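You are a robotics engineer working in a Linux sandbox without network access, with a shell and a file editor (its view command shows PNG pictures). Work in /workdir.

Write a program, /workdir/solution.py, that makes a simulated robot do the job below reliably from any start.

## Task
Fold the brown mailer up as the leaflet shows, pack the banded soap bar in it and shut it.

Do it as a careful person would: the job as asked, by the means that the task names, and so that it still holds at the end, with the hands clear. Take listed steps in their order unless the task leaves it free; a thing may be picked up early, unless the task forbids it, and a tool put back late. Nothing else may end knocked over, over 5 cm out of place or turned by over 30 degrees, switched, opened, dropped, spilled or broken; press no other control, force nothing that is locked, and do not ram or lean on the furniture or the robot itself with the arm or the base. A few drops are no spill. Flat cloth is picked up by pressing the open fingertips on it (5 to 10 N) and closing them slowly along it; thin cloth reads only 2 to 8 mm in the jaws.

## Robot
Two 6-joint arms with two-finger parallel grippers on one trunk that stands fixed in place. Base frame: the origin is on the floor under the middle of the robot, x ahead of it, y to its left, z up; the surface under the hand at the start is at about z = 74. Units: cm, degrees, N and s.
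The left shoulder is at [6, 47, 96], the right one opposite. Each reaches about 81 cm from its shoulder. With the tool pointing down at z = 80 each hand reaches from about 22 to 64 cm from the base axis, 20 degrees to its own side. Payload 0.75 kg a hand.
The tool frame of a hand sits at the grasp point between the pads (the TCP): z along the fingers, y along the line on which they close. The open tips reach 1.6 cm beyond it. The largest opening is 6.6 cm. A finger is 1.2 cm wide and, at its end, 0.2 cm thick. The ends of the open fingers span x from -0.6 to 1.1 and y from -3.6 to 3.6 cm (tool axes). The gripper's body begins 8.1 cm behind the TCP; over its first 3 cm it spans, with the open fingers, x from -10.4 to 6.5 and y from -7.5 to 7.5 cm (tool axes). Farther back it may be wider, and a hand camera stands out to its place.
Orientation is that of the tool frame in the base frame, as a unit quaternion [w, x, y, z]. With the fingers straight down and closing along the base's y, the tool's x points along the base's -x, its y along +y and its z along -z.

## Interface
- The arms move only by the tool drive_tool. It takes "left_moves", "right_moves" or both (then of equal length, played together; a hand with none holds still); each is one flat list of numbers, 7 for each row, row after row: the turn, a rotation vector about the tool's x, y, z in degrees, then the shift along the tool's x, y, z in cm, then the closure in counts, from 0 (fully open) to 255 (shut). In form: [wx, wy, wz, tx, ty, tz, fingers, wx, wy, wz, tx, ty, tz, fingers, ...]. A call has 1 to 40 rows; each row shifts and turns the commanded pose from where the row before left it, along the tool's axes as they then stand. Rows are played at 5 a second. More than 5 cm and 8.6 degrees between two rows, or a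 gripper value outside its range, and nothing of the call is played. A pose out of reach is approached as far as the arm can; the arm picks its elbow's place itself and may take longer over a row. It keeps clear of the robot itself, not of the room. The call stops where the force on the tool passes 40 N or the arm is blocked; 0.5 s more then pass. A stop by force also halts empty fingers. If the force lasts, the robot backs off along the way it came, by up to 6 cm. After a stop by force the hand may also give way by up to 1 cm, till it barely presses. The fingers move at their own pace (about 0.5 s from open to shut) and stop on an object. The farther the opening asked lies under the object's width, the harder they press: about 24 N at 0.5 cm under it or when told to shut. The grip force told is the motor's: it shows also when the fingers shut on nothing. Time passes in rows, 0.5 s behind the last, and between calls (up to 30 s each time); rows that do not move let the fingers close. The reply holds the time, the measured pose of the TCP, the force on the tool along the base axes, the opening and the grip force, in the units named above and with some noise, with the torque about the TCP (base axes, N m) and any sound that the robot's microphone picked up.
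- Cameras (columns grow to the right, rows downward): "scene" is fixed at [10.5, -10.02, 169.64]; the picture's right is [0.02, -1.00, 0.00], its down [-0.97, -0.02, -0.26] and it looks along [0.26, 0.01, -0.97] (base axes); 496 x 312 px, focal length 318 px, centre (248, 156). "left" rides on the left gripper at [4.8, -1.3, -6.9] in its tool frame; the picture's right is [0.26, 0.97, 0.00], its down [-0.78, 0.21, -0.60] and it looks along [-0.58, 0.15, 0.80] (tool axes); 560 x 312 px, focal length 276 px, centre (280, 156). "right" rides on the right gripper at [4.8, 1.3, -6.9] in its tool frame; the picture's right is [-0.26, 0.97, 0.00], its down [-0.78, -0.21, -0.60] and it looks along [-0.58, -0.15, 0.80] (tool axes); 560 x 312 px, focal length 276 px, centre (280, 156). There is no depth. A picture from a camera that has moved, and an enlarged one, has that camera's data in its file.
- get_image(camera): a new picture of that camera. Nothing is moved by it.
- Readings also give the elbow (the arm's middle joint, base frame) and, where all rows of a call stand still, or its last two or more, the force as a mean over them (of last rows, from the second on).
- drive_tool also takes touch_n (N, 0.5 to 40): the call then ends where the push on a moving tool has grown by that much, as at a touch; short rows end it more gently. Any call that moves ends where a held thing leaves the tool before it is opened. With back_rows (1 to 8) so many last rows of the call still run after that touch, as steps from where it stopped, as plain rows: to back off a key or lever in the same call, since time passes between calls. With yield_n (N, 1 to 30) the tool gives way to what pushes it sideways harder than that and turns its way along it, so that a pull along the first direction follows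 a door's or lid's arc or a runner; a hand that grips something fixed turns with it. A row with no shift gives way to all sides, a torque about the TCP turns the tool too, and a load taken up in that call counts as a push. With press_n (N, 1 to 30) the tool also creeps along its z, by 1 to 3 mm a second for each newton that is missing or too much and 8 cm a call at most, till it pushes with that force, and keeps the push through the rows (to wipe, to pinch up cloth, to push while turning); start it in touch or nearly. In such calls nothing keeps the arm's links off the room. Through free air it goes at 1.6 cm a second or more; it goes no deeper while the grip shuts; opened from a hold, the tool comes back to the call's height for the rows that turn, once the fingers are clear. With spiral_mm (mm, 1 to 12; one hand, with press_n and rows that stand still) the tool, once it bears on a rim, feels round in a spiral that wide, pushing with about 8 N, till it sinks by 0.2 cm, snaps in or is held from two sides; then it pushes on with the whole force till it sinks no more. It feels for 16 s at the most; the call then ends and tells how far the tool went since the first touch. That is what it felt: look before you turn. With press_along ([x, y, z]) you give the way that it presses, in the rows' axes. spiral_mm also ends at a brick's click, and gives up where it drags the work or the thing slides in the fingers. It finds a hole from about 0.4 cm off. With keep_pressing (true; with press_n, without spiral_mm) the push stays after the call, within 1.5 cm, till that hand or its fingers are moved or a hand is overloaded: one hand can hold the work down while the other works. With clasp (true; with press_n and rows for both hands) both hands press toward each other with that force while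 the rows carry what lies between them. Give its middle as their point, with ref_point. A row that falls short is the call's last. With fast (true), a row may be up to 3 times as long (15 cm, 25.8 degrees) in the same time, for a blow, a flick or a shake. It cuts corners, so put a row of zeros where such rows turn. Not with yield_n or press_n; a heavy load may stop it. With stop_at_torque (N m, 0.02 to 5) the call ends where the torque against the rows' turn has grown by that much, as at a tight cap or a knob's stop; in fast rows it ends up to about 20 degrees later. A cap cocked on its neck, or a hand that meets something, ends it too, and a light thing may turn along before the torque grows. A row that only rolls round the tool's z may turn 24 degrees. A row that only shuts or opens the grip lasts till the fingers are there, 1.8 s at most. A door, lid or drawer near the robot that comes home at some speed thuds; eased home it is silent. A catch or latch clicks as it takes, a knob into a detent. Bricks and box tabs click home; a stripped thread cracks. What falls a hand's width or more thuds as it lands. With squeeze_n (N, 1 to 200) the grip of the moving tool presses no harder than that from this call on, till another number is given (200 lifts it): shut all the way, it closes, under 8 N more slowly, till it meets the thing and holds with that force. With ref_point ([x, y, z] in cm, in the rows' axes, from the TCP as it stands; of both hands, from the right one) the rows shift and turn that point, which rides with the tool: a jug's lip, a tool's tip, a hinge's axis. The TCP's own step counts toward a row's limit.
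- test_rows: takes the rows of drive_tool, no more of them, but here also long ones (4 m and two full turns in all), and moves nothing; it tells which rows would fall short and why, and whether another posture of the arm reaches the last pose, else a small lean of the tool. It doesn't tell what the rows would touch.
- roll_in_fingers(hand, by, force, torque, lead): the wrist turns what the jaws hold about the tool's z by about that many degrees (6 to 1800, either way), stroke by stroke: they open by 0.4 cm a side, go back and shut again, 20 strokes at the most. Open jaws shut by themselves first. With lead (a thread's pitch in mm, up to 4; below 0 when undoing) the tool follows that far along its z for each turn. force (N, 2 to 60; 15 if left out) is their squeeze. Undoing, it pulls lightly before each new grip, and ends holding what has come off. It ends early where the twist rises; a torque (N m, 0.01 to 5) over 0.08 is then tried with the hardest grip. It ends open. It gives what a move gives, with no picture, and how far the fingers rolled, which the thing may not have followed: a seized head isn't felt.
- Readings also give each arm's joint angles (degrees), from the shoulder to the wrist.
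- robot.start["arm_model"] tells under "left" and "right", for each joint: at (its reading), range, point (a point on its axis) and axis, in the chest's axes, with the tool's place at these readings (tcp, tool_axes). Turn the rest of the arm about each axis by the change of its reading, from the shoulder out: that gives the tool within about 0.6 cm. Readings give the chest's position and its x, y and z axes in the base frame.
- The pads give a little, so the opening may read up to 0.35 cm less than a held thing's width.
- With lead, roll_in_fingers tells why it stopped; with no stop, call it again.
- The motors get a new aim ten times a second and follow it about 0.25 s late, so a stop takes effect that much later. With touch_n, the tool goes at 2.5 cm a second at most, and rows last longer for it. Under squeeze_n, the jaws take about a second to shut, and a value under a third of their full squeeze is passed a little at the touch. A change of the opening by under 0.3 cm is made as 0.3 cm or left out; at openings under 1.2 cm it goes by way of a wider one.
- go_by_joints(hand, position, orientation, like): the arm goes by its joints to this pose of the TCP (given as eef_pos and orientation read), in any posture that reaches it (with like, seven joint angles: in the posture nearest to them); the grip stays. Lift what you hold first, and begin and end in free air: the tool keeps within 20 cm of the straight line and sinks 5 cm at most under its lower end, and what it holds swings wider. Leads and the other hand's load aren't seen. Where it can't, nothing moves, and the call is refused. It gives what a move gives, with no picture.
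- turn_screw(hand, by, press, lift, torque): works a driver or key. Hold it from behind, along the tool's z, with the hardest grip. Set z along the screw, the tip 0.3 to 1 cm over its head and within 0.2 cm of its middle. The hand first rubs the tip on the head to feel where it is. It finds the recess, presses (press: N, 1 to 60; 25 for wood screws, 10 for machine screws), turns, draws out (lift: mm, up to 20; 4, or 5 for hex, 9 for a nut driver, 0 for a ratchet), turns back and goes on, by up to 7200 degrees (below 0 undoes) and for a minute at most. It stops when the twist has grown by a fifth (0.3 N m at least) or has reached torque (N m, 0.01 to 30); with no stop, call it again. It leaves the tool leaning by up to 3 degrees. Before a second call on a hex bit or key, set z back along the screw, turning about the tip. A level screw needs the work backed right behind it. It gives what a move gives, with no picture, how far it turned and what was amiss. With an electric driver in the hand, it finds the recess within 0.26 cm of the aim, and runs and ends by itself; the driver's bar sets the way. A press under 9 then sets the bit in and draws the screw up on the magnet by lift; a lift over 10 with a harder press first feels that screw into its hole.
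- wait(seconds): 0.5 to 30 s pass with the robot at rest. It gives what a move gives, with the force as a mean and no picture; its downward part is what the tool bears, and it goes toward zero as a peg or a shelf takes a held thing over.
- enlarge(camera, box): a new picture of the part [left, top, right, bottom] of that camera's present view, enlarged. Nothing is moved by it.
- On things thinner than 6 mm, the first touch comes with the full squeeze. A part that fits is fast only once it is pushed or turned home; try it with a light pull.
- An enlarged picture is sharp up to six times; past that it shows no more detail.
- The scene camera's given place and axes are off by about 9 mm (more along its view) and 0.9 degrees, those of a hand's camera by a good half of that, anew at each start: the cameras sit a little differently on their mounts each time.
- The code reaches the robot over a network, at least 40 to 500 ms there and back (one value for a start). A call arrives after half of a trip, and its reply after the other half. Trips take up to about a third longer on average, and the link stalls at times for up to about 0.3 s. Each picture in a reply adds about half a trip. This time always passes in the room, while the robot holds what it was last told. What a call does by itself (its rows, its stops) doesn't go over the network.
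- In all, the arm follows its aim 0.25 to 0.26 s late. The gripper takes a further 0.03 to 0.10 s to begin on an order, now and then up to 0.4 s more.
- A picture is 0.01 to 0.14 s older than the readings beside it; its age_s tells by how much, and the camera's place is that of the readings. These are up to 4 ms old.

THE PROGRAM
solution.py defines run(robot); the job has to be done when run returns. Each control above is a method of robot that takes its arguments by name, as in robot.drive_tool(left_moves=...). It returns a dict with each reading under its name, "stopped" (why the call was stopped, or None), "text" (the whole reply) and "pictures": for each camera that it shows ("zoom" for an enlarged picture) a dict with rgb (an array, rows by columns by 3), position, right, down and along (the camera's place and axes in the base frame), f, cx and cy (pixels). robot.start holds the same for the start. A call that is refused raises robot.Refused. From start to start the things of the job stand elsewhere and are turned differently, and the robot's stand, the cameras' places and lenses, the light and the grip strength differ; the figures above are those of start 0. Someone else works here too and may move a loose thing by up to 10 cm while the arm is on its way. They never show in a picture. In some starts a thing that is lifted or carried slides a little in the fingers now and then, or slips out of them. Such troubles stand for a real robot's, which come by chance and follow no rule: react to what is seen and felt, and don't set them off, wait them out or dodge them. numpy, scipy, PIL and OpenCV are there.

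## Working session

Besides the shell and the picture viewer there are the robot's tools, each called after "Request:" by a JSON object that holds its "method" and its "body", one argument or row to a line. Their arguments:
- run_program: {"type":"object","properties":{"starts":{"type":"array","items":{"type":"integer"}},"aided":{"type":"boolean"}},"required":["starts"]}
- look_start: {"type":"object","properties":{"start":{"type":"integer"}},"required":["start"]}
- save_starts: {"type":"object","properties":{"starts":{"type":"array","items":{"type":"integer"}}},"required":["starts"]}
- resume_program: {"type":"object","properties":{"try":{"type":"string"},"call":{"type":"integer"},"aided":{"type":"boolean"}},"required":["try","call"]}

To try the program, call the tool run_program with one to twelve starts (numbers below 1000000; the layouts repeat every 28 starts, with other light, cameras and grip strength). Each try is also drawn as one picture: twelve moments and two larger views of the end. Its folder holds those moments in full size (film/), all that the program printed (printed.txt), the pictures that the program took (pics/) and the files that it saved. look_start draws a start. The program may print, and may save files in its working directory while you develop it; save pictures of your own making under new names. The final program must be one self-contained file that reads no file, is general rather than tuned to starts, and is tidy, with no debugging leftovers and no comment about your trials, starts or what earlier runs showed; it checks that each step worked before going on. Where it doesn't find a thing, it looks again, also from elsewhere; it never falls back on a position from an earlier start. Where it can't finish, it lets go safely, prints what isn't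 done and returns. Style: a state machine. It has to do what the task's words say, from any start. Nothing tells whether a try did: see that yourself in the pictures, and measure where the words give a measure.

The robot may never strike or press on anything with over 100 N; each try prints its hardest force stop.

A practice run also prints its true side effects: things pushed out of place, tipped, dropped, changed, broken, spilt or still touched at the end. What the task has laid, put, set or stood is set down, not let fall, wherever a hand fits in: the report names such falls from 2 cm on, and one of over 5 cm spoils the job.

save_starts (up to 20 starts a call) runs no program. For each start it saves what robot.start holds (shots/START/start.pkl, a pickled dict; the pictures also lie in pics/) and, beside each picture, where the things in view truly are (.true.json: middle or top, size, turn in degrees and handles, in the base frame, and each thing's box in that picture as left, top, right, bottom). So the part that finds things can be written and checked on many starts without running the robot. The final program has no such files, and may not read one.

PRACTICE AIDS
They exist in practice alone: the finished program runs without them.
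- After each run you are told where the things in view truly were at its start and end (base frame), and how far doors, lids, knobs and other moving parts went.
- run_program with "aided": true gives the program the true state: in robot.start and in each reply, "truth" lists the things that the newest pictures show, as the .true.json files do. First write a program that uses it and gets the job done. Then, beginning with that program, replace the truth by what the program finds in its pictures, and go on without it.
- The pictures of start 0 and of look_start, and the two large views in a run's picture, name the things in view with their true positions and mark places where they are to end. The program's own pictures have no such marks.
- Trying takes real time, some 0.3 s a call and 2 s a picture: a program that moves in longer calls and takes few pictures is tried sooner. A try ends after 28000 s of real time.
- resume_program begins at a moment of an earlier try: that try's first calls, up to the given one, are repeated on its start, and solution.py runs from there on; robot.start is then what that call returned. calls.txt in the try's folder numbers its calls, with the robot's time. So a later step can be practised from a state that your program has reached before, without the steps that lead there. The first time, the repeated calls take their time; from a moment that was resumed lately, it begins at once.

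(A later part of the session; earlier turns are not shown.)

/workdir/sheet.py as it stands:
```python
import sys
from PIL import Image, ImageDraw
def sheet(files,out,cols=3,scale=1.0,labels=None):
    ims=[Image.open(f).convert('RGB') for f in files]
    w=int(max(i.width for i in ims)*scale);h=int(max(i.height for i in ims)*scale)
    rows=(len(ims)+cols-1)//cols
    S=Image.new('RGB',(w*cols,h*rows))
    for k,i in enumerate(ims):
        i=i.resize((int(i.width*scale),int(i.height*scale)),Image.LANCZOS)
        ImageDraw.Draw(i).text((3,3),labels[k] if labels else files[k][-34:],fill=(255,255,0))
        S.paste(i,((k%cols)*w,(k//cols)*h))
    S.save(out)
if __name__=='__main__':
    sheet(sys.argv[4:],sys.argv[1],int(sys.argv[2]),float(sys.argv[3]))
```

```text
truly, parts that move: brown mailer left outer wall turns from 90 (shut) to 0 (open) degrees: -0 at the start, -0 to 90.5 on the way, 89.6 at the end; brown mailer left front ear turns from 90 (shut) to 0 (open) degrees: -0 at the start, -11 to 149.2 on the way, 89.4 at the end; brown mailer left wall top turns from 90 (shut) to 0 (open) degrees: -0 at the start, -0 to 98.1 on the way, 80.9 at the end; brown mailer left inner wall turns from 90 (shut) to 0 (open) degrees: -0 at the start, -0 to 111.5 on the way, 98.2 at the end; brown mailer front wall turns from 90 (shut) to 0 (open) degrees: 0 at the start, 0 to 140 on the way, 89.1 at the end; brown mailer left back ear turns from 90 (shut) to 0 (open) degrees: 0 at the start, -31.2 to 141.7 on the way, 89.5 at the end; brown mailer back wall turns from 90 (shut) to 0 (open) degrees: -0 at the start, -0 to 149 on the way, 91.4 at the end; brown mailer right inner wall turns from 90 (shut) to 0 (open) degrees: -0 at the start, -0 to 111.5 on the way, 98.3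 at the end
the soap bar is packed and the mailer is shut

start 414: the program ran to its end; ended at 1280 s after 613 calls; force stops 0; side effects: none; picture: runs/145_start414/film.png
truly, at the start (base frame, cm): brown mailer middle [31.2, -4.3, 74.1], turned -91.0 degrees; banded soap bar middle [44.9, -25.4, 75.5], turned 36.0 degrees; brown mailer inside top [31.6, -4.3, 74.3], turned -91.0 degrees; guest soap middle [44.8, -37.0, 76.7], turned -93.0 degrees; guest soap middle [38.8, -37.0, 76.7], turned -88.0 degrees; brown mailer left outer wall middle [31.3, 7.3, 74.1], turned to -0.0 degrees (shut 90.0, open 0.0); brown mailer left back ear middle [39.0, 6.4, 74.1], turned to 0.0 degrees (shut 90.0, open 0.0); brown mailer left wall top middle [31.3, 10.4, 74.1], turned to -0.0 degrees (shut 90.0, open 0.0); brown mailer left inner wall middle [31.4, 13.4, 74.1], turned to -0.0 degrees (shut 90.0, open 0.0); guest soap middle [32.8, -37.0, 76.7], turned -92.0 degrees; brown mailer left front ear middle [23.5, 6.6, 74.1], turned to -0.0 degrees (shut 90.0, open 0.0); brown mailer back wall middle [39.1, -4.4, 74.1], turned to -0.0 degrees (shut 90.0, open 0.0); brown mailer left lid wing middle [47.0, 5.2, 74.1], turned to 0.0 degrees (shut 90.0, open 0.0); guest soap middle [26.8, -37.0, 76.7], turned -87.0 degrees; brown mailer front wall middle [23.3, -4.2, 74.1], turned to 0.0 degrees (shut 90.0, open 0.0); brown mailer lid middle [46.8, -4.5, 74.1], turned to -0.0 degrees (shut 90.0, open 0.0)
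truly, at the end (base frame, cm): guest soap middle [32.8, -37.0, 76.7], turned -92.0 degrees; guest soap middle [26.8, -37.0, 76.7], turned -87.0 degrees; guest soap middle [38.8, -37.0, 76.7], turned -88.0 degrees; guest soap middle [44.8, -37.0, 76.7], turned -93.0 degrees; brown mailer right wall top middle [32.5, -12.0, 79.7], turned to 80.0 degrees (shut 90.0, open 0.0); brown mailer right outer wall middle [32.5, -12.3, 76.9], turned to 89.6 degrees (shut 90.0, open 0.0); brown mailer right inner wall middle [32.5, -11.6, 77.1], turned to 99.1 degrees (shut 90.0, open 0.0); brown mailer right lid wing middle [32.5, -11.0, 77.4], turned to 94.0 degrees (shut 90.0, open 0.0); brown mailer left wall top middle [32.4, 5.0, 79.7], turned to 81.3 degrees (shut 90.0, open 0.0); brown mailer left outer wall middle [32.4, 5.4, 76.9], turned to 89.6 degrees (shut 90.0, open 0.0); brown mailer left inner wall middle [32.4, 4.7, 77.1], turned to 97.9 degrees (shut 90.0, open 0.0); brown mailer lid middle [32.5, -3.5, 79.4], turned to 91.3 degrees (shut 90.0, open 0.0); brown mailer tuck flap middle [27.6, -3.5, 76.8], turned to 88.3 degrees (shut 90.0, open 0.0); brown mailer front wall middle [27.3, -3.5, 76.9], turned to 89.1 degrees (shut 90.0, open 0.0); brown mailer back wall middle [37.5, -3.5, 76.9], turned to 91.4 degrees (shut 90.0, open 0.0); washcloth middle [34.1, -57.7, 76.0], its own corners [[35.4, -57.5, 74.5], [42.8, -65.9, 74.5], [22.0, -57.0, 74.5], [34.5, -43.8, 74.6]], 40% lying open
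truly, parts that move: brown mailer left outer wall turns from 90 (shut) to 0 (open) degrees: -0 at the start, -0 to 90.5 on the way, 89.6 at the end; brown mailer left back ear turns from 90 (shut) to 0 (open) degrees: 0 at the start, -33.4 to 141.5 on the way, 89.5 at the end; brown mailer left wall top turns from 90 (shut) to 0 (open) degrees: -0 at the start, -0 to 98.2 on the way, 81.3 at the end; brown mailer left inner wall turns from 90 (shut) to 0 (open) degrees: -0 at the start, -0 to 110.7 on the way, 97.9 at the end; brown mailer left front ear turns from 90 (shut) to 0 (open) degrees: -0 at the start, -10.6 to 148.3 on the way, 89.4 at the end; brown mailer back wall turns from 90 (shut) to 0 (open) degrees: -0 at the start, -0 to 149.6 on the way, 91.4 at the end; brown mailer left lid wing turns from 90 (shut) to 0 (open) degrees: 0 at the start, -0.6 to 163.3 on the way, 94.2 at the end; brown mailer front wall turns from 90 (shut) to 0 (open) degrees: 0 at the start, 0 to 139.9 on the way, 89.1 at the end
the soap bar is packed and the mailer is shut

start 415: the program ran to its end; ended at 1181 s after 574 calls; force stops 0; side effects: none; picture: runs/145_start415/film.png
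truly, at the start (base frame, cm): brown mailer middle [34.5, 1.4, 74.1], turned -100.0 degrees; banded soap bar middle [38.8, -28.0, 75.5], turned -21.0 degrees; brown mailer inside top [34.9, 1.3, 74.3], turned -100.0 degrees; brown mailer left outer wall middle [36.5, 12.8, 74.1], turned to -0.0 degrees (shut 90.0, open 0.0); brown mailer left wall top middle [37.1, 15.9, 74.1], turned to -0.0 degrees (shut 90.0, open 0.0); brown mailer left front ear middle [28.7, 13.3, 74.1], turned to -0.0 degrees (shut 90.0, open 0.0); brown mailer left inner wall middle [37.6, 18.8, 74.1], turned to -0.0 degrees (shut 90.0, open 0.0); brown mailer left back ear middle [44.0, 10.6, 74.1], turned to 0.0 degrees (shut 90.0, open 0.0); brown mailer front wall middle [26.7, 2.8, 74.1], turned to 0.0 degrees (shut 90.0, open 0.0); brown mailer back wall middle [42.3, 0.0, 74.1], turned to -0.0 degrees (shut 90.0, open 0.0); guest soap middle [32.8, -37.0, 76.7], turned -92.0 degrees; guest soap middle [26.8, -37.0, 76.7], turned -87.0 degrees; guest soap middle [38.8, -37.0, 76.7], turned -88.0 degrees; brown mailer left lid wing middle [51.6, 8.2, 74.1], turned to 0.0 degrees (shut 90.0, open 0.0); brown mailer right inner wall middle [31.4, -16.0, 74.1], turned to -0.0 degrees (shut 90.0, open 0.0); brown mailer lid middle [49.9, -1.3, 74.1], turned to -0.0 degrees (shut 90.0, open 0.0)
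truly, at the end (base frame, cm): guest soap middle [32.8, -37.0, 76.7], turned -92.0 degrees; guest soap middle [26.8, -37.0, 76.7], turned -87.0 degrees; guest soap middle [38.8, -37.0, 76.7], turned -88.0 degrees; guest soap middle [44.8, -37.0, 76.7], turned -93.0 degrees; brown mailer right wall top middle [32.5, -11.6, 79.7], turned to 80.1 degrees (shut 90.0, open 0.0); brown mailer right outer wall middle [32.5, -12.0, 76.9], turned to 89.6 degrees (shut 90.0, open 0.0); brown mailer right inner wall middle [32.5, -11.3, 77.1], turned to 99.0 degrees (shut 90.0, open 0.0); brown mailer right lid wing middle [32.6, -10.8, 77.4], turned to 90.4 degrees (shut 90.0, open 0.0); brown mailer left wall top middle [32.7, 5.4, 79.7], turned to 80.4 degrees (shut 90.0, open 0.0); brown mailer left outer wall middle [32.7, 5.7, 76.9], turned to 89.6 degrees (shut 90.0, open 0.0); brown mailer left inner wall middle [32.6, 5.0, 77.1], turned to 98.7 degrees (shut 90.0, open 0.0); brown mailer lid middle [32.6, -3.1, 79.4], turned to 91.4 degrees (shut 90.0, open 0.0); brown mailer tuck flap middle [27.7, -3.1, 76.8], turned to 88.1 degrees (shut 90.0, open 0.0); brown mailer front wall middle [27.4, -3.1, 76.9], turned to 89.2 degrees (shut 90.0, open 0.0); brown mailer back wall middle [37.7, -3.2, 76.9], turned to 91.2 degrees (shut 90.0, open 0.0); washcloth middle [34.1, -57.7, 76.0], its own corners [[35.4, -57.5, 74.5], [42.8, -65.9, 74.5], [22.0, -57.0, 74.5], [34.5, -43.8, 74.6]], 40% lying open
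truly, parts that move: brown mailer left outer wall turns from 90 (shut) to 0 (open) degrees: -0 at the start, -0 to 90.5 on the way, 89.6 at the end; brown mailer left wall top turns from 90 (shut) to 0 (open) degrees: -0 at the start, -0 to 97.4 on the way, 80.4 at the end; brown mailer left front ear turns from 90 (shut) to 0 (open) degrees: -0 at the start, -11.3 to 148.7 on the way, 89.4 at the end; brown mailer left inner wall turns from 90 (shut) to 0 (open) degrees: -0 at the start, -0.1 to 111.3 on the way, 98.7 at the end; brown mailer left back ear turns from 90 (shut) to 0 (open) degrees: 0 at the start, -27.8 to 138.6 on the way, 89.5 at the end; brown mailer front wall turns from 90 (shut) to 0 (open) degrees: 0 at the start, 0 to 140.2 on the way, 89.2 at the end; brown mailer back wall turns from 90 (shut) to 0 (open) degrees: -0 at the start, -0 to 148 on the way, 91.2 at the end; brown mailer left lid wing turns from 90 (shut) to 0 (open) degrees: 0 at the start, -0.3 to 162 on the way, 93.3 at the end
the soap bar is packed and the mailer is shut

start 416: the program ran to its end; ended at 1526 s after 677 calls; force stops 0; side effects: none; picture: runs/145_start416/film.png
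truly, at the start (base frame, cm): brown mailer middle [36.9, -1.4, 74.1], turned -116.0 degrees; banded soap bar middle [33.0, -32.5, 75.5], turned 0.0 degrees; brown mailer inside top [37.3, -1.6, 74.3], turned -116.0 degrees; guest soap middle [44.8, -42.0, 76.7], turned -93.0 degrees; guest soap middle [38.8, -42.0, 76.7], turned -88.0 degrees; brown mailer right lid wing middle [46.8, -17.0, 74.1], turned to 0.0 degrees (shut 90.0, open 0.0); brown mailer front wall middle [29.8, 2.0, 74.1], turned to 0.0 degrees (shut 90.0, open 0.0); brown mailer right back ear middle [39.2, -14.4, 74.1], turned to 0.0 degrees (shut 90.0, open 0.0); brown mailer left front ear middle [34.6, 11.6, 74.1], turned to -0.0 degrees (shut 90.0, open 0.0); brown mailer right front ear middle [25.2, -7.7, 74.1], turned to -0.0 degrees (shut 90.0, open 0.0); brown mailer right inner wall middle [29.2, -17.3, 74.1], turned to -0.0 degrees (shut 90.0, open 0.0); brown mailer right wall top middle [30.5, -14.6, 74.1], turned to -0.0 degrees (shut 90.0, open 0.0); brown mailer left outer wall middle [41.9, 9.0, 74.1], turned to -0.0 degrees (shut 90.0, open 0.0); brown mailer right outer wall middle [31.8, -11.8, 74.1], turned to -0.0 degrees (shut 90.0, open 0.0); brown mailer tuck flap middle [57.6, -11.4, 74.1], turned to -0.0 degrees (shut 90.0, open 0.0); brown mailer lid middle [51.0, -8.2, 74.1], turned to -0.0 degrees (shut 90.0, open 0.0)
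truly, at the end (base frame, cm): guest soap middle [32.8, -42.0, 76.7], turned -92.0 degrees; guest soap middle [26.8, -42.0, 76.7], turned -87.0 degrees; guest soap middle [38.8, -42.0, 76.7], turned -88.0 degrees; guest soap middle [44.8, -42.0, 76.7], turned -93.0 degrees; brown mailer right wall top middle [33.6, -15.9, 79.7], turned to 80.4 degrees (shut 90.0, open 0.0); brown mailer right outer wall middle [33.6, -16.3, 76.9], turned to 89.6 degrees (shut 90.0, open 0.0); brown mailer right inner wall middle [33.6, -15.5, 77.1], turned to 98.7 degrees (shut 90.0, open 0.0); brown mailer right lid wing middle [33.7, -15.0, 77.4], turned to 94.1 degrees (shut 90.0, open 0.0); brown mailer left wall top middle [33.5, 1.1, 79.7], turned to 80.4 degrees (shut 90.0, open 0.0); brown mailer left outer wall middle [33.5, 1.4, 76.9], turned to 89.6 degrees (shut 90.0, open 0.0); brown mailer lid middle [33.6, -7.4, 79.4], turned to 91.4 degrees (shut 90.0, open 0.0); brown mailer left inner wall middle [33.5, 0.7, 77.1], turned to 98.7 degrees (shut 90.0, open 0.0); brown mailer tuck flap middle [28.7, -7.4, 76.8], turned to 88.1 degrees (shut 90.0, open 0.0); brown mailer front wall middle [28.4, -7.4, 76.9], turned to 89.3 degrees (shut 90.0, open 0.0); brown mailer back wall middle [38.7, -7.4, 76.9], turned to 91.2 degrees (shut 90.0, open 0.0); washcloth middle [34.1, -62.7, 76.0], its own corners [[35.4, -62.5, 74.5], [42.8, -70.9, 74.5], [22.0, -62.0, 74.5], [34.5, -48.8, 74.6]], 40% lying open
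truly, parts that move: brown mailer right lid wing turns from 90 (shut) to 0 (open) degrees: 0 at the start, -0.4 to 167.3 on the way, 94.1 at the end; brown mailer front wall turns from 90 (shut) to 0 (open) degrees: 0 at the start, 0 to 138.2 on the way, 89.3 at the end; brown mailer right back ear turns from 90 (shut) to 0 (open) degrees: 0 at the start, -27.4 to 141.3 on the way, 89.5 at the end; brown mailer left front ear turns from 90 (shut) to 0 (open) degrees: -0 at the start, -7.3 to 147.6 on the way, 89.4 at the end; brown mailer right front ear turns from 90 (shut) to 0 (open) degrees: -0 at the start, -7.3 to 139.9 on the way, 89.4 at the end; brown mailer right inner wall turns from 90 (shut) to 0 (open) degrees: -0 at the start, -0 to 111.7 on the way, 98.7 at the end; brown mailer right wall top turns from 90 (shut) to 0 (open) degrees: -0 at the start, -0.3 to 98.2 on the way, 80.4 at the end; brown mailer left outer wall turns from 90 (shut) to 0 (open) degrees: -0 at the start, -0 to 90.5 on the way, 89.6 at the end
the soap bar is packed and the mailer is shut

start 417: the program ran to its end; ended at 1227 s after 564 calls; force stops 0; side effects: none; picture: runs/145_start417/film.png
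truly, at the start (base frame, cm): brown mailer middle [35.0, 3.0, 74.1], turned -79.0 degrees; banded soap bar middle [28.9, -26.1, 75.5], turned -29.0 degrees; brown mailer inside top [35.4, 3.0, 74.3], turned -79.0 degrees; brown mailer left outer wall middle [32.9, 14.4, 74.1], turned to -0.0 degrees (shut 90.0, open 0.0); brown mailer back wall middle [42.8, 4.4, 74.1], turned to -0.0 degrees (shut 90.0, open 0.0); brown mailer front wall middle [27.3, 1.5, 74.1], turned to 0.0 degrees (shut 90.0, open 0.0); brown mailer left back ear middle [40.6, 15.0, 74.1], turned to 0.0 degrees (shut 90.0, open 0.0); brown mailer left front ear middle [25.4, 12.0, 74.1], turned to -0.0 degrees (shut 90.0, open 0.0); brown mailer left wall top middle [32.3, 17.4, 74.1], turned to -0.0 degrees (shut 90.0, open 0.0); brown mailer left inner wall middle [31.7, 20.3, 74.1], turned to -0.0 degrees (shut 90.0, open 0.0); brown mailer right outer wall middle [37.2, -8.4, 74.1], turned to -0.0 degrees (shut 90.0, open 0.0); brown mailer lid middle [50.4, 5.9, 74.1], turned to -0.0 degrees (shut 90.0, open 0.0); brown mailer right back ear middle [44.7, -6.1, 74.1], turned to 0.0 degrees (shut 90.0, open 0.0); brown mailer right front ear middle [29.4, -9.0, 74.1], turned to -0.0 degrees (shut 90.0, open 0.0); brown mailer left lid wing middle [48.6, 15.4, 74.1], turned to 0.0 degrees (shut 90.0, open 0.0); brown mailer right wall top middle [37.8, -11.5, 74.1], turned to -0.0 degrees (shut 90.0, open 0.0)
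truly, at the end (base frame, cm): brown mailer middle [33.1, -4.0, 74.1], turned -90.0 degrees; guest soap middle [32.8, -37.0, 76.7], turned -92.0 degrees; guest soap middle [26.8, -37.0, 76.7], turned -87.0 degrees; guest soap middle [38.8, -37.0, 76.7], turned -88.0 degrees; brown mailer right wall top middle [33.1, -12.5, 79.7], turned to 80.4 degrees (shut 90.0, open 0.0); guest soap middle [44.8, -37.0, 76.7], turned -93.0 degrees; brown mailer right outer wall middle [33.1, -12.9, 76.9], turned to 89.6 degrees (shut 90.0, open 0.0); brown mailer right inner wall middle [33.1, -12.2, 77.1], turned to 98.8 degrees (shut 90.0, open 0.0); brown mailer left wall top middle [33.0, 4.5, 79.7], turned to 82.6 degrees (shut 90.0, open 0.0); brown mailer left outer wall middle [33.0, 4.8, 76.9], turned to 89.5 degrees (shut 90.0, open 0.0); brown mailer lid middle [33.1, -4.0, 79.4], turned to 91.4 degrees (shut 90.0, open 0.0); brown mailer left inner wall middle [33.0, 4.1, 77.1], turned to 96.6 degrees (shut 90.0, open 0.0); brown mailer front wall middle [27.9, -4.0, 76.9], turned to 89.2 degrees (shut 90.0, open 0.0); brown mailer back wall middle [38.1, -4.0, 76.9], turned to 91.3 degrees (shut 90.0, open 0.0); washcloth middle [34.1, -57.7, 76.0], its own corners [[35.4, -57.5, 74.5], [42.8, -65.9, 74.5], [22.0, -57.0, 74.5], [34.5, -43.8, 74.6]], 40% lying open
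truly, parts that move: brown mailer left outer wall turns from 90 (shut) to 0 (open) degrees: -0 at the start, -0 to 90.5 on the way, 89.5 at the end; brown mailer back wall turns from 90 (shut) to 0 (open) degrees: -0 at the start, -0 to 149.1 on the way, 91.3 at the end; brown mailer front wall turns from 90 (shut) to 0 (open) degrees: 0 at the start, 0 to 141.1 on the way, 89.2 at the end; brown mailer left back ear turns from 90 (shut) to 0 (open) degrees: 0 at the start, -31.3 to 138.6 on the way, 89.5 at the end; brown mailer left front ear turns from 90 (shut) to 0 (open) degrees: -0 at the start, -13.2 to 150.3 on the way, 89.4 at the end; brown mailer left wall top turns from 90 (shut) to 0 (open) degrees: -0 at the start, -0 to 97.2 on the way, 82.6 at the end; brown mailer left inner wall turns from 90 (shut) to 0 (open) degrees: -0 at the start, -0 to 110 on the way, 96.6 at the end; brown mailer right outer wall turns from 90 (shut) to 0 (open) degrees: -0 at the start, -0.1 to 90.5 on the way, 89.6 at the end
the soap bar is packed and the mailer is shut

start 418: the program ran to its end; ended at 1372 s after 619 calls; force stops 0; side effects: none; picture: runs/145_start418/film.png
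truly, at the start (base frame, cm): brown mailer middle [40.0, 1.1, 74.1], turned -122.0 degrees; banded soap bar middle [35.3, -25.8, 75.5], turned 11.0 degrees; brown mailer inside top [40.3, 0.9, 74.3], turned -122.0 degrees; guest soap middle [38.8, -37.0, 76.7], turned -88.0 degrees; guest soap middle [32.8, -37.0, 76.7], turned -92.0 degrees; guest soap middle [44.8, -37.0, 76.7], turned -93.0 degrees; guest soap middle [26.8, -37.0, 76.7], turned -87.0 degrees; brown mailer front wall middle [33.3, 5.4, 74.1], turned to 0.0 degrees (shut 90.0, open 0.0); brown mailer left front ear middle [39.2, 14.4, 74.1], turned to -0.0 degrees (shut 90.0, open 0.0); brown mailer right front ear middle [27.7, -3.7, 74.1], turned to -0.0 degrees (shut 90.0, open 0.0); brown mailer right lid wing middle [48.0, -15.5, 74.1], turned to 0.0 degrees (shut 90.0, open 0.0); brown mailer right back ear middle [40.8, -12.1, 74.1], turned to 0.0 degrees (shut 90.0, open 0.0); brown mailer right inner wall middle [30.5, -13.8, 74.1], turned to -0.0 degrees (shut 90.0, open 0.0); brown mailer right wall top middle [32.1, -11.2, 74.1], turned to -0.0 degrees (shut 90.0, open 0.0); brown mailer right outer wall middle [33.8, -8.6, 74.1], turned to -0.0 degrees (shut 90.0, open 0.0); brown mailer left outer wall middle [46.2, 10.9, 74.1], turned to -0.0 degrees (shut 90.0, open 0.0)
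truly, at the end (base frame, cm): guest soap middle [32.8, -37.0, 76.7], turned -92.0 degrees; guest soap middle [26.8, -37.0, 76.7], turned -87.0 degrees; guest soap middle [38.8, -37.0, 76.7], turned -88.0 degrees; guest soap middle [44.8, -37.0, 76.7], turned -93.0 degrees; brown mailer right wall top middle [32.1, -12.3, 79.7], turned to 80.9 degrees (shut 90.0, open 0.0); brown mailer right outer wall middle [32.1, -12.6, 76.9], turned to 89.6 degrees (shut 90.0, open 0.0); brown mailer right inner wall middle [32.1, -11.9, 77.1], turned to 98.3 degrees (shut 90.0, open 0.0); brown mailer right lid wing middle [32.2, -11.3, 77.4], turned to 93.8 degrees (shut 90.0, open 0.0); brown mailer left wall top middle [32.8, 4.7, 79.7], turned to 81.4 degrees (shut 90.0, open 0.0); brown mailer left outer wall middle [32.8, 5.1, 76.9], turned to 89.6 degrees (shut 90.0, open 0.0); brown mailer left inner wall middle [32.8, 4.4, 77.1], turned to 97.8 degrees (shut 90.0, open 0.0); brown mailer lid middle [32.5, -3.8, 79.4], turned to 91.4 degrees (shut 90.0, open 0.0); brown mailer back wall middle [37.5, -4.0, 76.9], turned to 91.2 degrees (shut 90.0, open 0.0); brown mailer tuck flap middle [27.5, -3.6, 76.8], turned to 88.1 degrees (shut 90.0, open 0.0); brown mailer front wall middle [27.2, -3.6, 76.9], turned to 89.2 degrees (shut 90.0, open 0.0); washcloth middle [34.1, -57.7, 76.0], its own corners [[35.4, -57.5, 74.5], [42.8, -65.9, 74.5], [22.0, -57.0, 74.5], [34.5, -43.8, 74.6]], 40% lying open
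truly, parts that move: brown mailer front wall turns from 90 (shut) to 0 (open) degrees: 0 at the start, 0 to 137.8 on the way, 89.2 at the end; brown mailer left front ear turns from 90 (shut) to 0 (open) degrees: -0 at the start, -6.5 to 148.5 on the way, 89.4 at the end; brown mailer right front ear turns from 90 (shut) to 0 (open) degrees: -0 at the start, -6.5 to 148.6 on the way, 89.4 at the end; brown mailer right lid wing turns from 90 (shut) to 0 (open) degrees: 0 at the start, -0.4 to 162.6 on the way, 93.8 at the end; brown mailer right back ear turns from 90 (shut) to 0 (open) degrees: 0 at the start, -29.7 to 140.8 on the way, 89.5 at the end; brown mailer right inner wall turns from 90 (shut) to 0 (open) degrees: -0 at the start, -0 to 110.9 on the way, 98.3 at the end; brown mailer right wall top turns from 90 (shut) to 0 (open) degrees: -0 at the start, -0.3 to 99 on the way, 80.9 at the end; brown mailer right outer wall turns from 90 (shut) to 0 (open) degrees: -0 at the start, -0.2 to 90.5 on the way, 89.6 at the end
the soap bar is packed and the mailer is shut

start 420: the program ran to its end; ended at 1162 s after 569 calls; force stops 0; side effects: none; picture: runs/145_start420/film.png
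truly, at the start (base frame, cm): brown mailer middle [27.5, -4.1, 74.1], turned -88.0 degrees; banded soap bar middle [35.3, -28.0, 75.5], turned 21.0 degrees; brown mailer inside top [27.9, -4.0, 74.3], turned -88.0 degrees; guest soap middle [44.8, -37.0, 76.7], turned -93.0 degrees; guest soap middle [38.8, -37.0, 76.7], turned -88.0 degrees; guest soap middle [32.8, -37.0, 76.7], turned -92.0 degrees; guest soap middle [26.8, -37.0, 76.7], turned -87.0 degrees; brown mailer left outer wall middle [27.2, 7.5, 74.1], turned to -0.0 degrees (shut 90.0, open 0.0); brown mailer back wall middle [35.4, -3.8, 74.1], turned to -0.0 degrees (shut 90.0, open 0.0); brown mailer left back ear middle [34.9, 6.9, 74.1], turned to 0.0 degrees (shut 90.0, open 0.0); brown mailer left wall top middle [27.1, 10.6, 74.1], turned to -0.0 degrees (shut 90.0, open 0.0); brown mailer front wall middle [19.6, -4.3, 74.1], turned to -0.0 degrees (shut 90.0, open 0.0); brown mailer left front ear middle [19.4, 6.5, 74.1], turned to -0.0 degrees (shut 90.0, open 0.0); brown mailer left inner wall middle [27.0, 13.6, 74.1], turned to -0.0 degrees (shut 90.0, open 0.0); brown mailer right inner wall middle [28.0, -21.7, 74.1], turned to -0.0 degrees (shut 90.0, open 0.0); brown mailer lid middle [43.1, -3.6, 74.1], turned to -0.0 degrees (shut 90.0, open 0.0)
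truly, at the end (base frame, cm): brown mailer middle [32.2, -3.5, 74.1], turned -89.0 degrees; guest soap middle [32.8, -37.0, 76.7], turned -92.0 degrees; guest soap middle [26.8, -37.0, 76.7], turned -87.0 degrees; guest soap middle [38.8, -37.0, 76.7], turned -88.0 degrees; guest soap middle [44.8, -37.0, 76.7], turned -93.0 degrees; brown mailer right wall top middle [32.3, -12.1, 79.7], turned to 81.5 degrees (shut 90.0, open 0.0); brown mailer right outer wall middle [32.3, -12.4, 76.9], turned to 89.5 degrees (shut 90.0, open 0.0); brown mailer right inner wall middle [32.3, -11.7, 77.1], turned to 97.7 degrees (shut 90.0, open 0.0); brown mailer right lid wing middle [32.4, -11.1, 77.4], turned to 94.1 degrees (shut 90.0, open 0.0); brown mailer left wall top middle [32.0, 5.0, 79.7], turned to 79.4 degrees (shut 90.0, open 0.0); brown mailer left outer wall middle [32.0, 5.3, 76.9], turned to 89.6 degrees (shut 90.0, open 0.0); brown mailer left inner wall middle [32.0, 4.6, 77.1], turned to 99.7 degrees (shut 90.0, open 0.0); brown mailer lid middle [32.2, -3.5, 79.4], turned to 91.3 degrees (shut 90.0, open 0.0); brown mailer tuck flap middle [27.3, -3.6, 76.8], turned to 88.2 degrees (shut 90.0, open 0.0); brown mailer front wall middle [27.0, -3.6, 76.9], turned to 89.1 degrees (shut 90.0, open 0.0); brown mailer back wall middle [37.3, -3.4, 76.9], turned to 91.4 degrees (shut 90.0, open 0.0)
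truly, parts that move: brown mailer left outer wall turns from 90 (shut) to 0 (open) degrees: -0 at the start, -0 to 90.5 on the way, 89.6 at the end; brown mailer back wall turns from 90 (shut) to 0 (open) degrees: -0 at the start, -0 to 146.5 on the way, 91.4 at the end; brown mailer left back ear turns from 90 (shut) to 0 (open) degrees: 0 at the start, -24 to 138.3 on the way, 89.5 at the end; brown mailer left wall top turns from 90 (shut) to 0 (open) degrees: -0 at the start, -0 to 89.7 on the way, 79.4 at the end; brown mailer front wall turns from 90 (shut) to 0 (open) degrees: -0 at the start, -0 to 139.1 on the way, 89.1 at the end; brown mailer left front ear turns from 90 (shut) to 0 (open) degrees: -0 at the start, -9.2 to 148.5 on the way, 89.4 at the end; brown mailer left inner wall turns from 90 (shut) to 0 (open) degrees: -0 at the start, -0 to 111.2 on the way, 99.7 at the end; brown mailer right inner wall turns from 90 (shut) to 0 (open) degrees: -0 at the start, -0 to 110.6 on the way, 97.7 at the end
the soap bar is packed and the mailer is shut

start 421: the program ran to its end; ended at 1207 s after 598 calls; force stops 0; side effects: none; picture: runs/145_start421/film.png
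truly, at the start (base frame, cm): brown mailer middle [34.5, -7.9, 74.1], turned -114.0 degrees; banded soap bar middle [37.9, -27.5, 75.5], turned -23.0 degrees; brown mailer inside top [34.9, -8.1, 74.3], turned -114.0 degrees; brown mailer left front ear middle [31.7, 5.0, 74.1], turned to -0.0 degrees (shut 90.0, open 0.0); brown mailer left outer wall middle [39.1, 2.7, 74.1], turned to -0.0 degrees (shut 90.0, open 0.0); brown mailer left wall top middle [40.4, 5.6, 74.1], turned to -0.0 degrees (shut 90.0, open 0.0); brown mailer left inner wall middle [41.5, 8.3, 74.1], turned to -0.0 degrees (shut 90.0, open 0.0); guest soap middle [44.8, -37.0, 76.7], turned -93.0 degrees; guest soap middle [38.8, -37.0, 76.7], turned -88.0 degrees; brown mailer front wall middle [27.3, -4.8, 74.1], turned to 0.0 degrees (shut 90.0, open 0.0); brown mailer left back ear middle [45.9, -1.2, 74.1], turned to 0.0 degrees (shut 90.0, open 0.0); guest soap middle [32.8, -37.0, 76.7], turned -92.0 degrees; brown mailer back wall middle [41.8, -11.1, 74.1], turned to -0.0 degrees (shut 90.0, open 0.0); guest soap middle [26.8, -37.0, 76.7], turned -87.0 degrees; brown mailer right lid wing middle [45.0, -23.1, 74.1], turned to 0.0 degrees (shut 90.0, open 0.0); brown mailer right back ear middle [37.3, -20.8, 74.1], turned to 0.0 degrees (shut 90.0, open 0.0)
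truly, at the end (base frame, cm): guest soap middle [32.8, -37.0, 76.7], turned -92.0 degrees; guest soap middle [26.8, -37.0, 76.7], turned -87.0 degrees; guest soap middle [38.8, -37.0, 76.7], turned -88.0 degrees; guest soap middle [44.8, -37.0, 76.7], turned -93.0 degrees; brown mailer right wall top middle [33.2, -11.7, 79.7], turned to 80.0 degrees (shut 90.0, open 0.0); brown mailer right outer wall middle [33.2, -12.1, 76.9], turned to 89.6 degrees (shut 90.0, open 0.0); brown mailer right inner wall middle [33.2, -11.4, 77.1], turned to 99.1 degrees (shut 90.0, open 0.0); brown mailer right lid wing middle [33.2, -10.8, 77.4], turned to 92.7 degrees (shut 90.0, open 0.0); brown mailer left wall top middle [32.8, 5.3, 79.7], turned to 84.7 degrees (shut 90.0, open 0.0); brown mailer left outer wall middle [32.8, 5.6, 76.9], turned to 89.5 degrees (shut 90.0, open 0.0); brown mailer left inner wall middle [32.8, 4.9, 77.0], turned to 94.5 degrees (shut 90.0, open 0.0); brown mailer lid middle [33.0, -3.2, 79.4], turned to 91.4 degrees (shut 90.0, open 0.0); brown mailer front wall middle [27.8, -3.3, 76.9], turned to 89.2 degrees (shut 90.0, open 0.0); brown mailer tuck flap middle [28.1, -3.3, 76.8], turned to 88.1 degrees (shut 90.0, open 0.0); brown mailer back wall middle [38.1, -3.1, 76.9], turned to 91.2 degrees (shut 90.0, open 0.0); washcloth middle [34.1, -57.7, 76.0], its own corners [[35.4, -57.5, 74.5], [42.9, -65.9, 74.5], [22.1, -57.0, 74.5], [34.6, -43.8, 74.6]], 40% lying open
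truly, parts that move: brown mailer left front ear turns from 90 (shut) to 0 (open) degrees: -0 at the start, -5.3 to 150 on the way, 89.4 at the end; brown mailer left outer wall turns from 90 (shut) to 0 (open) degrees: -0 at the start, -0 to 90.5 on the way, 89.5 at the end; brown mailer left wall top turns from 90 (shut) to 0 (open) degrees: -0 at the start, -0 to 97.6 on the way, 84.7 at the end; brown mailer left inner wall turns from 90 (shut) to 0 (open) degrees: -0 at the start, -0.1 to 109.6 on the way, 94.5 at the end; brown mailer front wall turns from 90 (shut) to 0 (open) degrees: 0 at the start, 0 to 137.2 on the way, 89.2 at the end; brown mailer left back ear turns from 90 (shut) to 0 (open) degrees: 0 at the start, -27.8 to 138.1 on the way, 89.4 at the end; brown mailer back wall turns from 90 (shut) to 0 (open) degrees: -0 at the start, -0 to 148.3 on the way, 91.2 at the end; brown mailer right lid wing turns from 90 (shut) to 0 (open) degrees: 0 at the start, -0.5 to 162.8 on the way, 92.7 at the end
the soap bar is packed and the mailer is shut

start 435: the program ran to its end; ended at 972 s after 497 calls; force stops 0; side effects: gift soap0 tipped; gift soap0 was pushed out of place; picture: runs/145_start435/film.png
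truly, at the start (base frame, cm): brown mailer middle [42.1, 7.3, 74.1], turned -63.0 degrees; banded soap bar middle [62.3, -13.3, 75.5], turned 25.0 degrees; brown mailer inside top [42.5, 7.5, 74.3], turned -63.0 degrees; brown mailer left wall top middle [35.5, 20.4, 74.1], turned to -0.0 degrees (shut 90.0, open 0.0); brown mailer left outer wall middle [36.9, 17.7, 74.1], turned to -0.0 degrees (shut 90.0, open 0.0); brown mailer left inner wall middle [34.1, 23.1, 74.1], turned to -0.0 degrees (shut 90.0, open 0.0); brown mailer left front ear middle [30.4, 13.4, 74.1], turned to -0.0 degrees (shut 90.0, open 0.0); brown mailer left back ear middle [44.2, 20.4, 74.1], turned to 0.0 degrees (shut 90.0, open 0.0); brown mailer right front ear middle [40.1, -5.8, 74.1], turned to -0.0 degrees (shut 90.0, open 0.0); brown mailer left lid wing middle [51.7, 23.1, 74.1], turned to 0.0 degrees (shut 90.0, open 0.0); brown mailer front wall middle [35.1, 3.8, 74.1], turned to 0.0 degrees (shut 90.0, open 0.0); brown mailer back wall middle [49.2, 10.9, 74.1], turned to -0.0 degrees (shut 90.0, open 0.0); brown mailer right wall top middle [48.8, -5.8, 74.1], turned to -0.0 degrees (shut 90.0, open 0.0); brown mailer right outer wall middle [47.4, -3.0, 74.1], turned to -0.0 degrees (shut 90.0, open 0.0); brown mailer right inner wall middle [50.2, -8.4, 74.1], turned to -0.0 degrees (shut 90.0, open 0.0); brown mailer lid middle [56.1, 14.4, 74.1], turned to -0.0 degrees (shut 90.0, open 0.0)
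truly, at the end (base frame, cm): brown mailer middle [29.7, 12.6, 79.3], turned -104.0 degrees; banded soap bar middle [79.3, -26.6, 76.7], turned -25.0 degrees; brown mailer left outer wall middle [34.5, 20.5, 79.4], turned to 89.6 degrees (shut 90.0, open 0.0); brown mailer left inner wall middle [34.5, 19.8, 79.4], turned to 98.7 degrees (shut 90.0, open 0.0); brown mailer front wall middle [32.2, 11.9, 84.5], turned to 90.8 degrees (shut 90.0, open 0.0); brown mailer left wall top middle [37.2, 19.5, 79.4], turned to 80.4 degrees (shut 90.0, open 0.0); brown mailer right front ear middle [30.1, 3.7, 82.2], turned to 89.5 degrees (shut 90.0, open 0.0); brown mailer right wall top middle [33.1, 3.0, 79.4], turned to 81.4 degrees (shut 90.0, open 0.0); brown mailer right outer wall middle [30.3, 3.3, 79.4], turned to 89.5 degrees (shut 90.0, open 0.0); brown mailer left lid wing middle [42.4, 19.4, 74.2], turned to 0.0 degrees (shut 90.0, open 0.0); brown mailer right lid wing middle [37.8, 0.6, 74.2], turned to 0.2 degrees (shut 90.0, open 0.0); brown mailer back wall middle [32.5, 11.9, 74.2], turned to 89.5 degrees (shut 90.0, open 0.0); brown mailer lid middle [40.0, 10.0, 74.2], turned to -1.4 degrees (shut 90.0, open 0.0); brown mailer tuck flap middle [47.2, 8.2, 74.2], turned to 1.0 degrees (shut 90.0, open 0.0); guest soap middle [66.4, -28.1, 75.4], turned 15.0 degrees; guest soap middle [71.2, -17.2, 76.7], turned -49.0 degrees
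truly, parts that move: brown mailer left wall top turns from 90 (shut) to 0 (open) degrees: -0 at the start, -0 to 97.4 on the way, 80.4 at the end; brown mailer left outer wall turns from 90 (shut) to 0 (open) degrees: -0 at the start, -0 to 90.5 on the way, 89.6 at the end; brown mailer left inner wall turns from 90 (shut) to 0 (open) degrees: -0 at the start, -0 to 111.4 on the way, 98.7 at the end; brown mailer left front ear turns from 90 (shut) to 0 (open) degrees: -0 at the start, -12.7 to 148.9 on the way, 89.5 at the end; brown mailer left back ear turns from 90 (shut) to 0 (open) degrees: 0 at the start, -31.5 to 140.5 on the way, 89.4 at the end; brown mailer right front ear turns from 90 (shut) to 0 (open) degrees: -0 at the start, -12.7 to 151.2 on the way, 89.5 at the end; brown mailer left lid wing turns from 90 (shut) to 0 (open) degrees: 0 at the start, 0 to 0 on the way, 0 at the end; brown mailer front wall turns from 90 (shut) to 0 (open) degrees: 0 at the start, 0 to 140.8 on the way, 90.8 at the end
pack the soap bar: the soap bar has been moved
pack the soap bar: a pose was out of reach
pack the soap bar: the left hand did not get hold of the card
the mailer is not seen standing on the table
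not done: pack the soap bar, fold the tuck flap, turn the wings in, fold the right wing, fold the left wing, bring the lid forward, shut the lid

start 447: the program ran to its end; ended at 1301 s after 655 calls; force stops 0; side effects: none; picture: runs/145_start447/film.png
truly, at the start (base frame, cm): brown mailer middle [39.6, 7.7, 74.1], turned -55.0 degrees; banded soap bar middle [64.4, -12.0, 75.5], turned -128.0 degrees; brown mailer inside top [40.0, 7.9, 74.3], turned -55.0 degrees; brown mailer left outer wall middle [33.0, 17.2, 74.1], turned to -0.0 degrees (shut 90.0, open 0.0); brown mailer left wall top middle [31.2, 19.8, 74.1], turned to -0.0 degrees (shut 90.0, open 0.0); brown mailer left front ear middle [27.1, 12.1, 74.1], turned to -0.0 degrees (shut 90.0, open 0.0); brown mailer left inner wall middle [29.5, 22.2, 74.1], turned to -0.0 degrees (shut 90.0, open 0.0); brown mailer left back ear middle [39.9, 20.9, 74.1], turned to 0.0 degrees (shut 90.0, open 0.0); brown mailer front wall middle [33.2, 3.2, 74.1], turned to 0.0 degrees (shut 90.0, open 0.0); brown mailer back wall middle [46.1, 12.2, 74.1], turned to -0.0 degrees (shut 90.0, open 0.0); brown mailer left lid wing middle [47.0, 24.6, 74.1], turned to 0.0 degrees (shut 90.0, open 0.0); brown mailer lid middle [52.5, 16.6, 74.1], turned to -0.0 degrees (shut 90.0, open 0.0); brown mailer right front ear middle [39.4, -5.5, 74.1], turned to -0.0 degrees (shut 90.0, open 0.0); brown mailer right outer wall middle [46.2, -1.8, 74.1], turned to -0.0 degrees (shut 90.0, open 0.0); brown mailer right back ear middle [52.1, 3.3, 74.1], turned to 0.0 degrees (shut 90.0, open 0.0); brown mailer right wall top middle [48.0, -4.4, 74.1], turned to -0.0 degrees (shut 90.0, open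 0.0)
truly, at the end (base frame, cm): brown mailer right wall top middle [35.2, -1.4, 79.7], turned to 80.8 degrees (shut 90.0, open 0.0); brown mailer left wall top middle [37.1, 15.5, 79.7], turned to 81.5 degrees (shut 90.0, open 0.0); brown mailer right outer wall middle [35.2, -1.7, 76.9], turned to 89.6 degrees (shut 90.0, open 0.0); brown mailer left outer wall middle [37.2, 15.9, 76.9], turned to 89.5 degrees (shut 90.0, open 0.0); brown mailer right inner wall middle [35.3, -1.0, 77.1], turned to 98.3 degrees (shut 90.0, open 0.0); brown mailer left inner wall middle [37.1, 15.2, 77.1], turned to 97.7 degrees (shut 90.0, open 0.0); brown mailer right lid wing middle [35.4, -0.6, 77.4], turned to 90.7 degrees (shut 90.0, open 0.0); brown mailer lid middle [36.2, 7.1, 79.4], turned to 91.3 degrees (shut 90.0, open 0.0); brown mailer back wall middle [41.2, 6.5, 76.9], turned to 91.3 degrees (shut 90.0, open 0.0); guest soap middle [66.1, -21.3, 76.7], turned -39.0 degrees; brown mailer front wall middle [31.0, 7.6, 76.9], turned to 89.1 degrees (shut 90.0, open 0.0); guest soap middle [70.6, -17.1, 76.7], turned -47.0 degrees; mailer leaflet middle [77.7, 34.8, 87.3], turned -49.0 degrees; guest soap middle [74.8, -12.9, 76.7], turned -43.0 degrees
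truly, parts that move: brown mailer left outer wall turns from 90 (shut) to 0 (open) degrees: -0 at the start, -0 to 90.5 on the way, 89.5 at the end; brown mailer left wall top turns from 90 (shut) to 0 (open) degrees: -0 at the start, -0 to 97.8 on the way, 81.5 at the end; brown mailer left front ear turns from 90 (shut) to 0 (open) degrees: -0 at the start, -8.2 to 142 on the way, 89.4 at the end; brown mailer left inner wall turns from 90 (shut) to 0 (open) degrees: -0 at the start, -0 to 111.5 on the way, 97.7 at the end; brown mailer left back ear turns from 90 (shut) to 0 (open) degrees: 0 at the start, -33.2 to 138.3 on the way, 89.5 at the end; brown mailer front wall turns from 90 (shut) to 0 (open) degrees: 0 at the start, 0 to 138.7 on the way, 89.1 at the end; brown mailer back wall turns from 90 (shut) to 0 (open) degrees: -0 at the start, -0 to 149.5 on the way, 91.3 at the end; brown mailer left lid wing turns from 90 (shut) to 0 (open) degrees: 0 at the start, -0.7 to 164.1 on the way, 94.8 at the end
the soap bar is packed and the mailer is shut
```

```bash
cd /workdir && cmp solution.py final_145.py && tail -n 75 runs/145_start435/calls.txt | cut -c1-150; ls runs/145_start435/pics | tail -n 40 | tr '\n' ' '
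```

```text
423 863.6 s drive_tool
424 865.9 s drive_tool
425 868.5 s drive_tool
426 871.5 s drive_tool
427 873.2 s drive_tool
428 875.2 s drive_tool
429 877.6 s drive_tool
430 880.6 s drive_tool
431 881.4 s go_by_joints
432 882.7 s go_by_joints
433 883.9 s drive_tool
434 884.0 s get_image
435 884.1 s get_image
436 884.3 s enlarge
437 885.6 s enlarge
438 889.5 s drive_tool
439 889.6 s get_image
440 891.0 s drive_tool
441 891.1 s get_image
442 892.4 s drive_tool
443 892.5 s get_image
444 895.0 s drive_tool
445 895.1 s get_image
446 897.6 s drive_tool
447 897.7 s get_image
448 899.3 s drive_tool
449 899.4 s get_image
450 902.7 s drive_tool
451 902.8 s get_image
452 906.4 s drive_tool
453 906.4 s get_image
454 907.8 s drive_tool
455 907.9 s get_image
456 910.8 s drive_tool
457 910.9 s get_image
458 912.8 s drive_tool
459 912.9 s get_image
460 918.9 s drive_tool
461 921.7 s drive_tool
462 922.9 s drive_tool
463 924.1 s drive_tool
464 925.3 s drive_tool
465 926.5 s drive_tool
466 927.7 s drive_tool
467 928.9 s drive_tool
468 929.0 s get_image
469 929.2 s get_image
470 929.4 s enlarge
471 931.7 s drive_tool
472 932.9 s drive_tool
473 934.7 s drive_tool
474 937.3 s drive_tool
475 938.9 s drive_tool
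476 941.4 s drive_tool
477 947.3 s drive_tool
478 948.1 s go_by_joints
479 948.9 s go_by_joints
480 950.1 s drive_tool
481 950.2 s get_image
482 950.4 s get_image
483 950.5 s enlarge
484 954.0 s drive_tool
485 954.1 s get_image
486 954.3 s get_image
487 954.5 s enlarge
488 959.5 s drive_tool
489 959.6 s get_image
490 959.8 s get_image
491 960.0 s enlarge
492 965.4 s drive_tool
493 967.0 s drive_tool
494 968.6 s drive_tool
495 970.5 s drive_tool
496 971.3 s go_by_joints
497 972.1 s go_by_joints
498_right.json 498_right.png 500_right.json 500_right.png 502_right.json 502_right.png 504_right.json 504_right.png 507_right.json 507_right.png 509_right.json 509_right.png 511_right.json 511_right.png 513_right.json 513_right.png 522_left.json 522_left.png 523_right.json 523_right.png 524_zoom.json 524_zoom.png 535_left.json 535_left.png 536_right.json 536_right.png 537_zoom.json 537_zoom.png 539_left.json 539_left.png 541_right.json 541_right.png 542_zoom.json 542_zoom.png 544_left.json 544_left.png 545_right.json 545_right.png 546_zoom.json 546_zoom.png 
```

View /workdir/runs/145_start435/film.png

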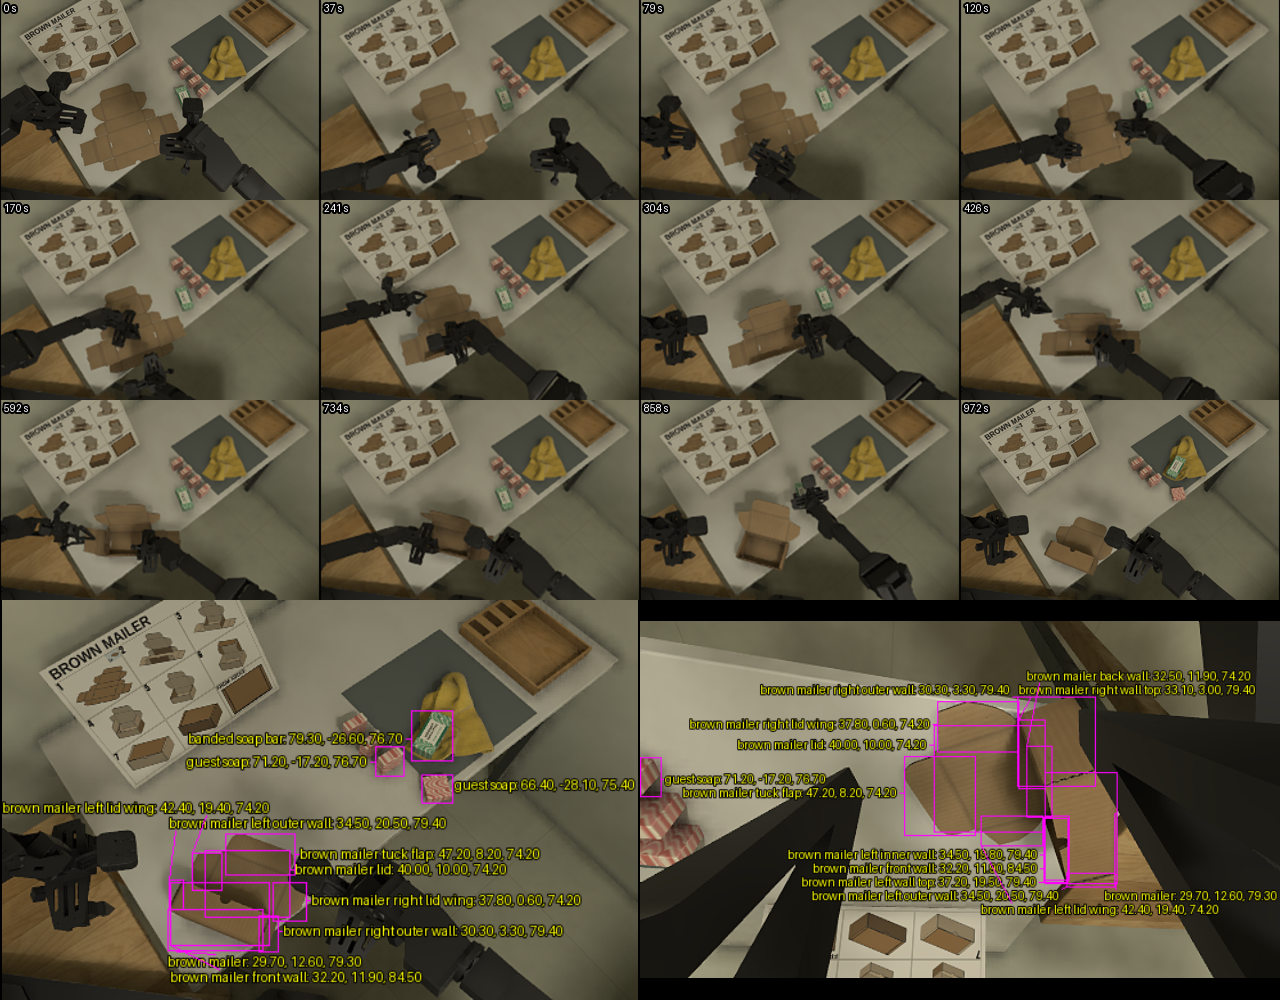

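```bash
cd /workdir && sed -n '395,424p' runs/145_start435/calls.txt | cut -c1-150 | tr '\n' ';'; echo; cd runs/145_start435/pics; ls *.png | tail -n 44 | tr '\n' ' '; python3 /workdir/sheet.py /tmp/s.png 4 0.62 $(ls *.png | grep -v left | tail -n 32 | head -n 20)
```

```text
395 825.6 s drive_tool;396 825.7 s get_image;397 828.0 s drive_tool;398 830.3 s drive_tool;399 830.4 s get_image;400 831.6 s drive_tool;401 833.2 s drive_tool;402 834.9 s drive_tool;403 837.5 s drive_tool;404 840.5 s drive_tool;405 841.3 s go_by_joints;406 842.1 s go_by_joints;407 843.4 s drive_tool;408 843.5 s get_image;409 843.6 s get_image;410 843.8 s enlarge;411 845.1 s enlarge;412 848.4 s drive_tool;413 848.5 s get_image;414 850.8 s drive_tool;415 853.0 s drive_tool;416 854.2 s drive_tool;417 855.4 s drive_tool;418 856.6 s drive_tool;419 857.8 s drive_tool;420 857.9 s get_image;421 859.8 s drive_tool;422 862.0 s drive_tool;423 863.6 s drive_tool;424 865.9 s drive_tool;
421_right.png 423_zoom.png 427_left.png 428_right.png 429_zoom.png 443_left.png 444_right.png 445_zoom.png 446_zoom.png 448_right.png 451_right.png 460_left.png 461_right.png 462_zoom.png 463_zoom.png 465_right.png 473_right.png 487_left.png 488_right.png 489_zoom.png 490_zoom.png 492_right.png 494_right.png 496_right.png 498_right.png 500_right.png 502_right.png 504_right.png 507_right.png 509_right.png 511_right.png 513_right.png 522_left.png 523_right.png 524_zoom.png 535_left.png 536_right.png 537_zoom.png 539_left.png 541_right.png 542_zoom.png 544_left.png 545_right.png 546_zoom.png 
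```

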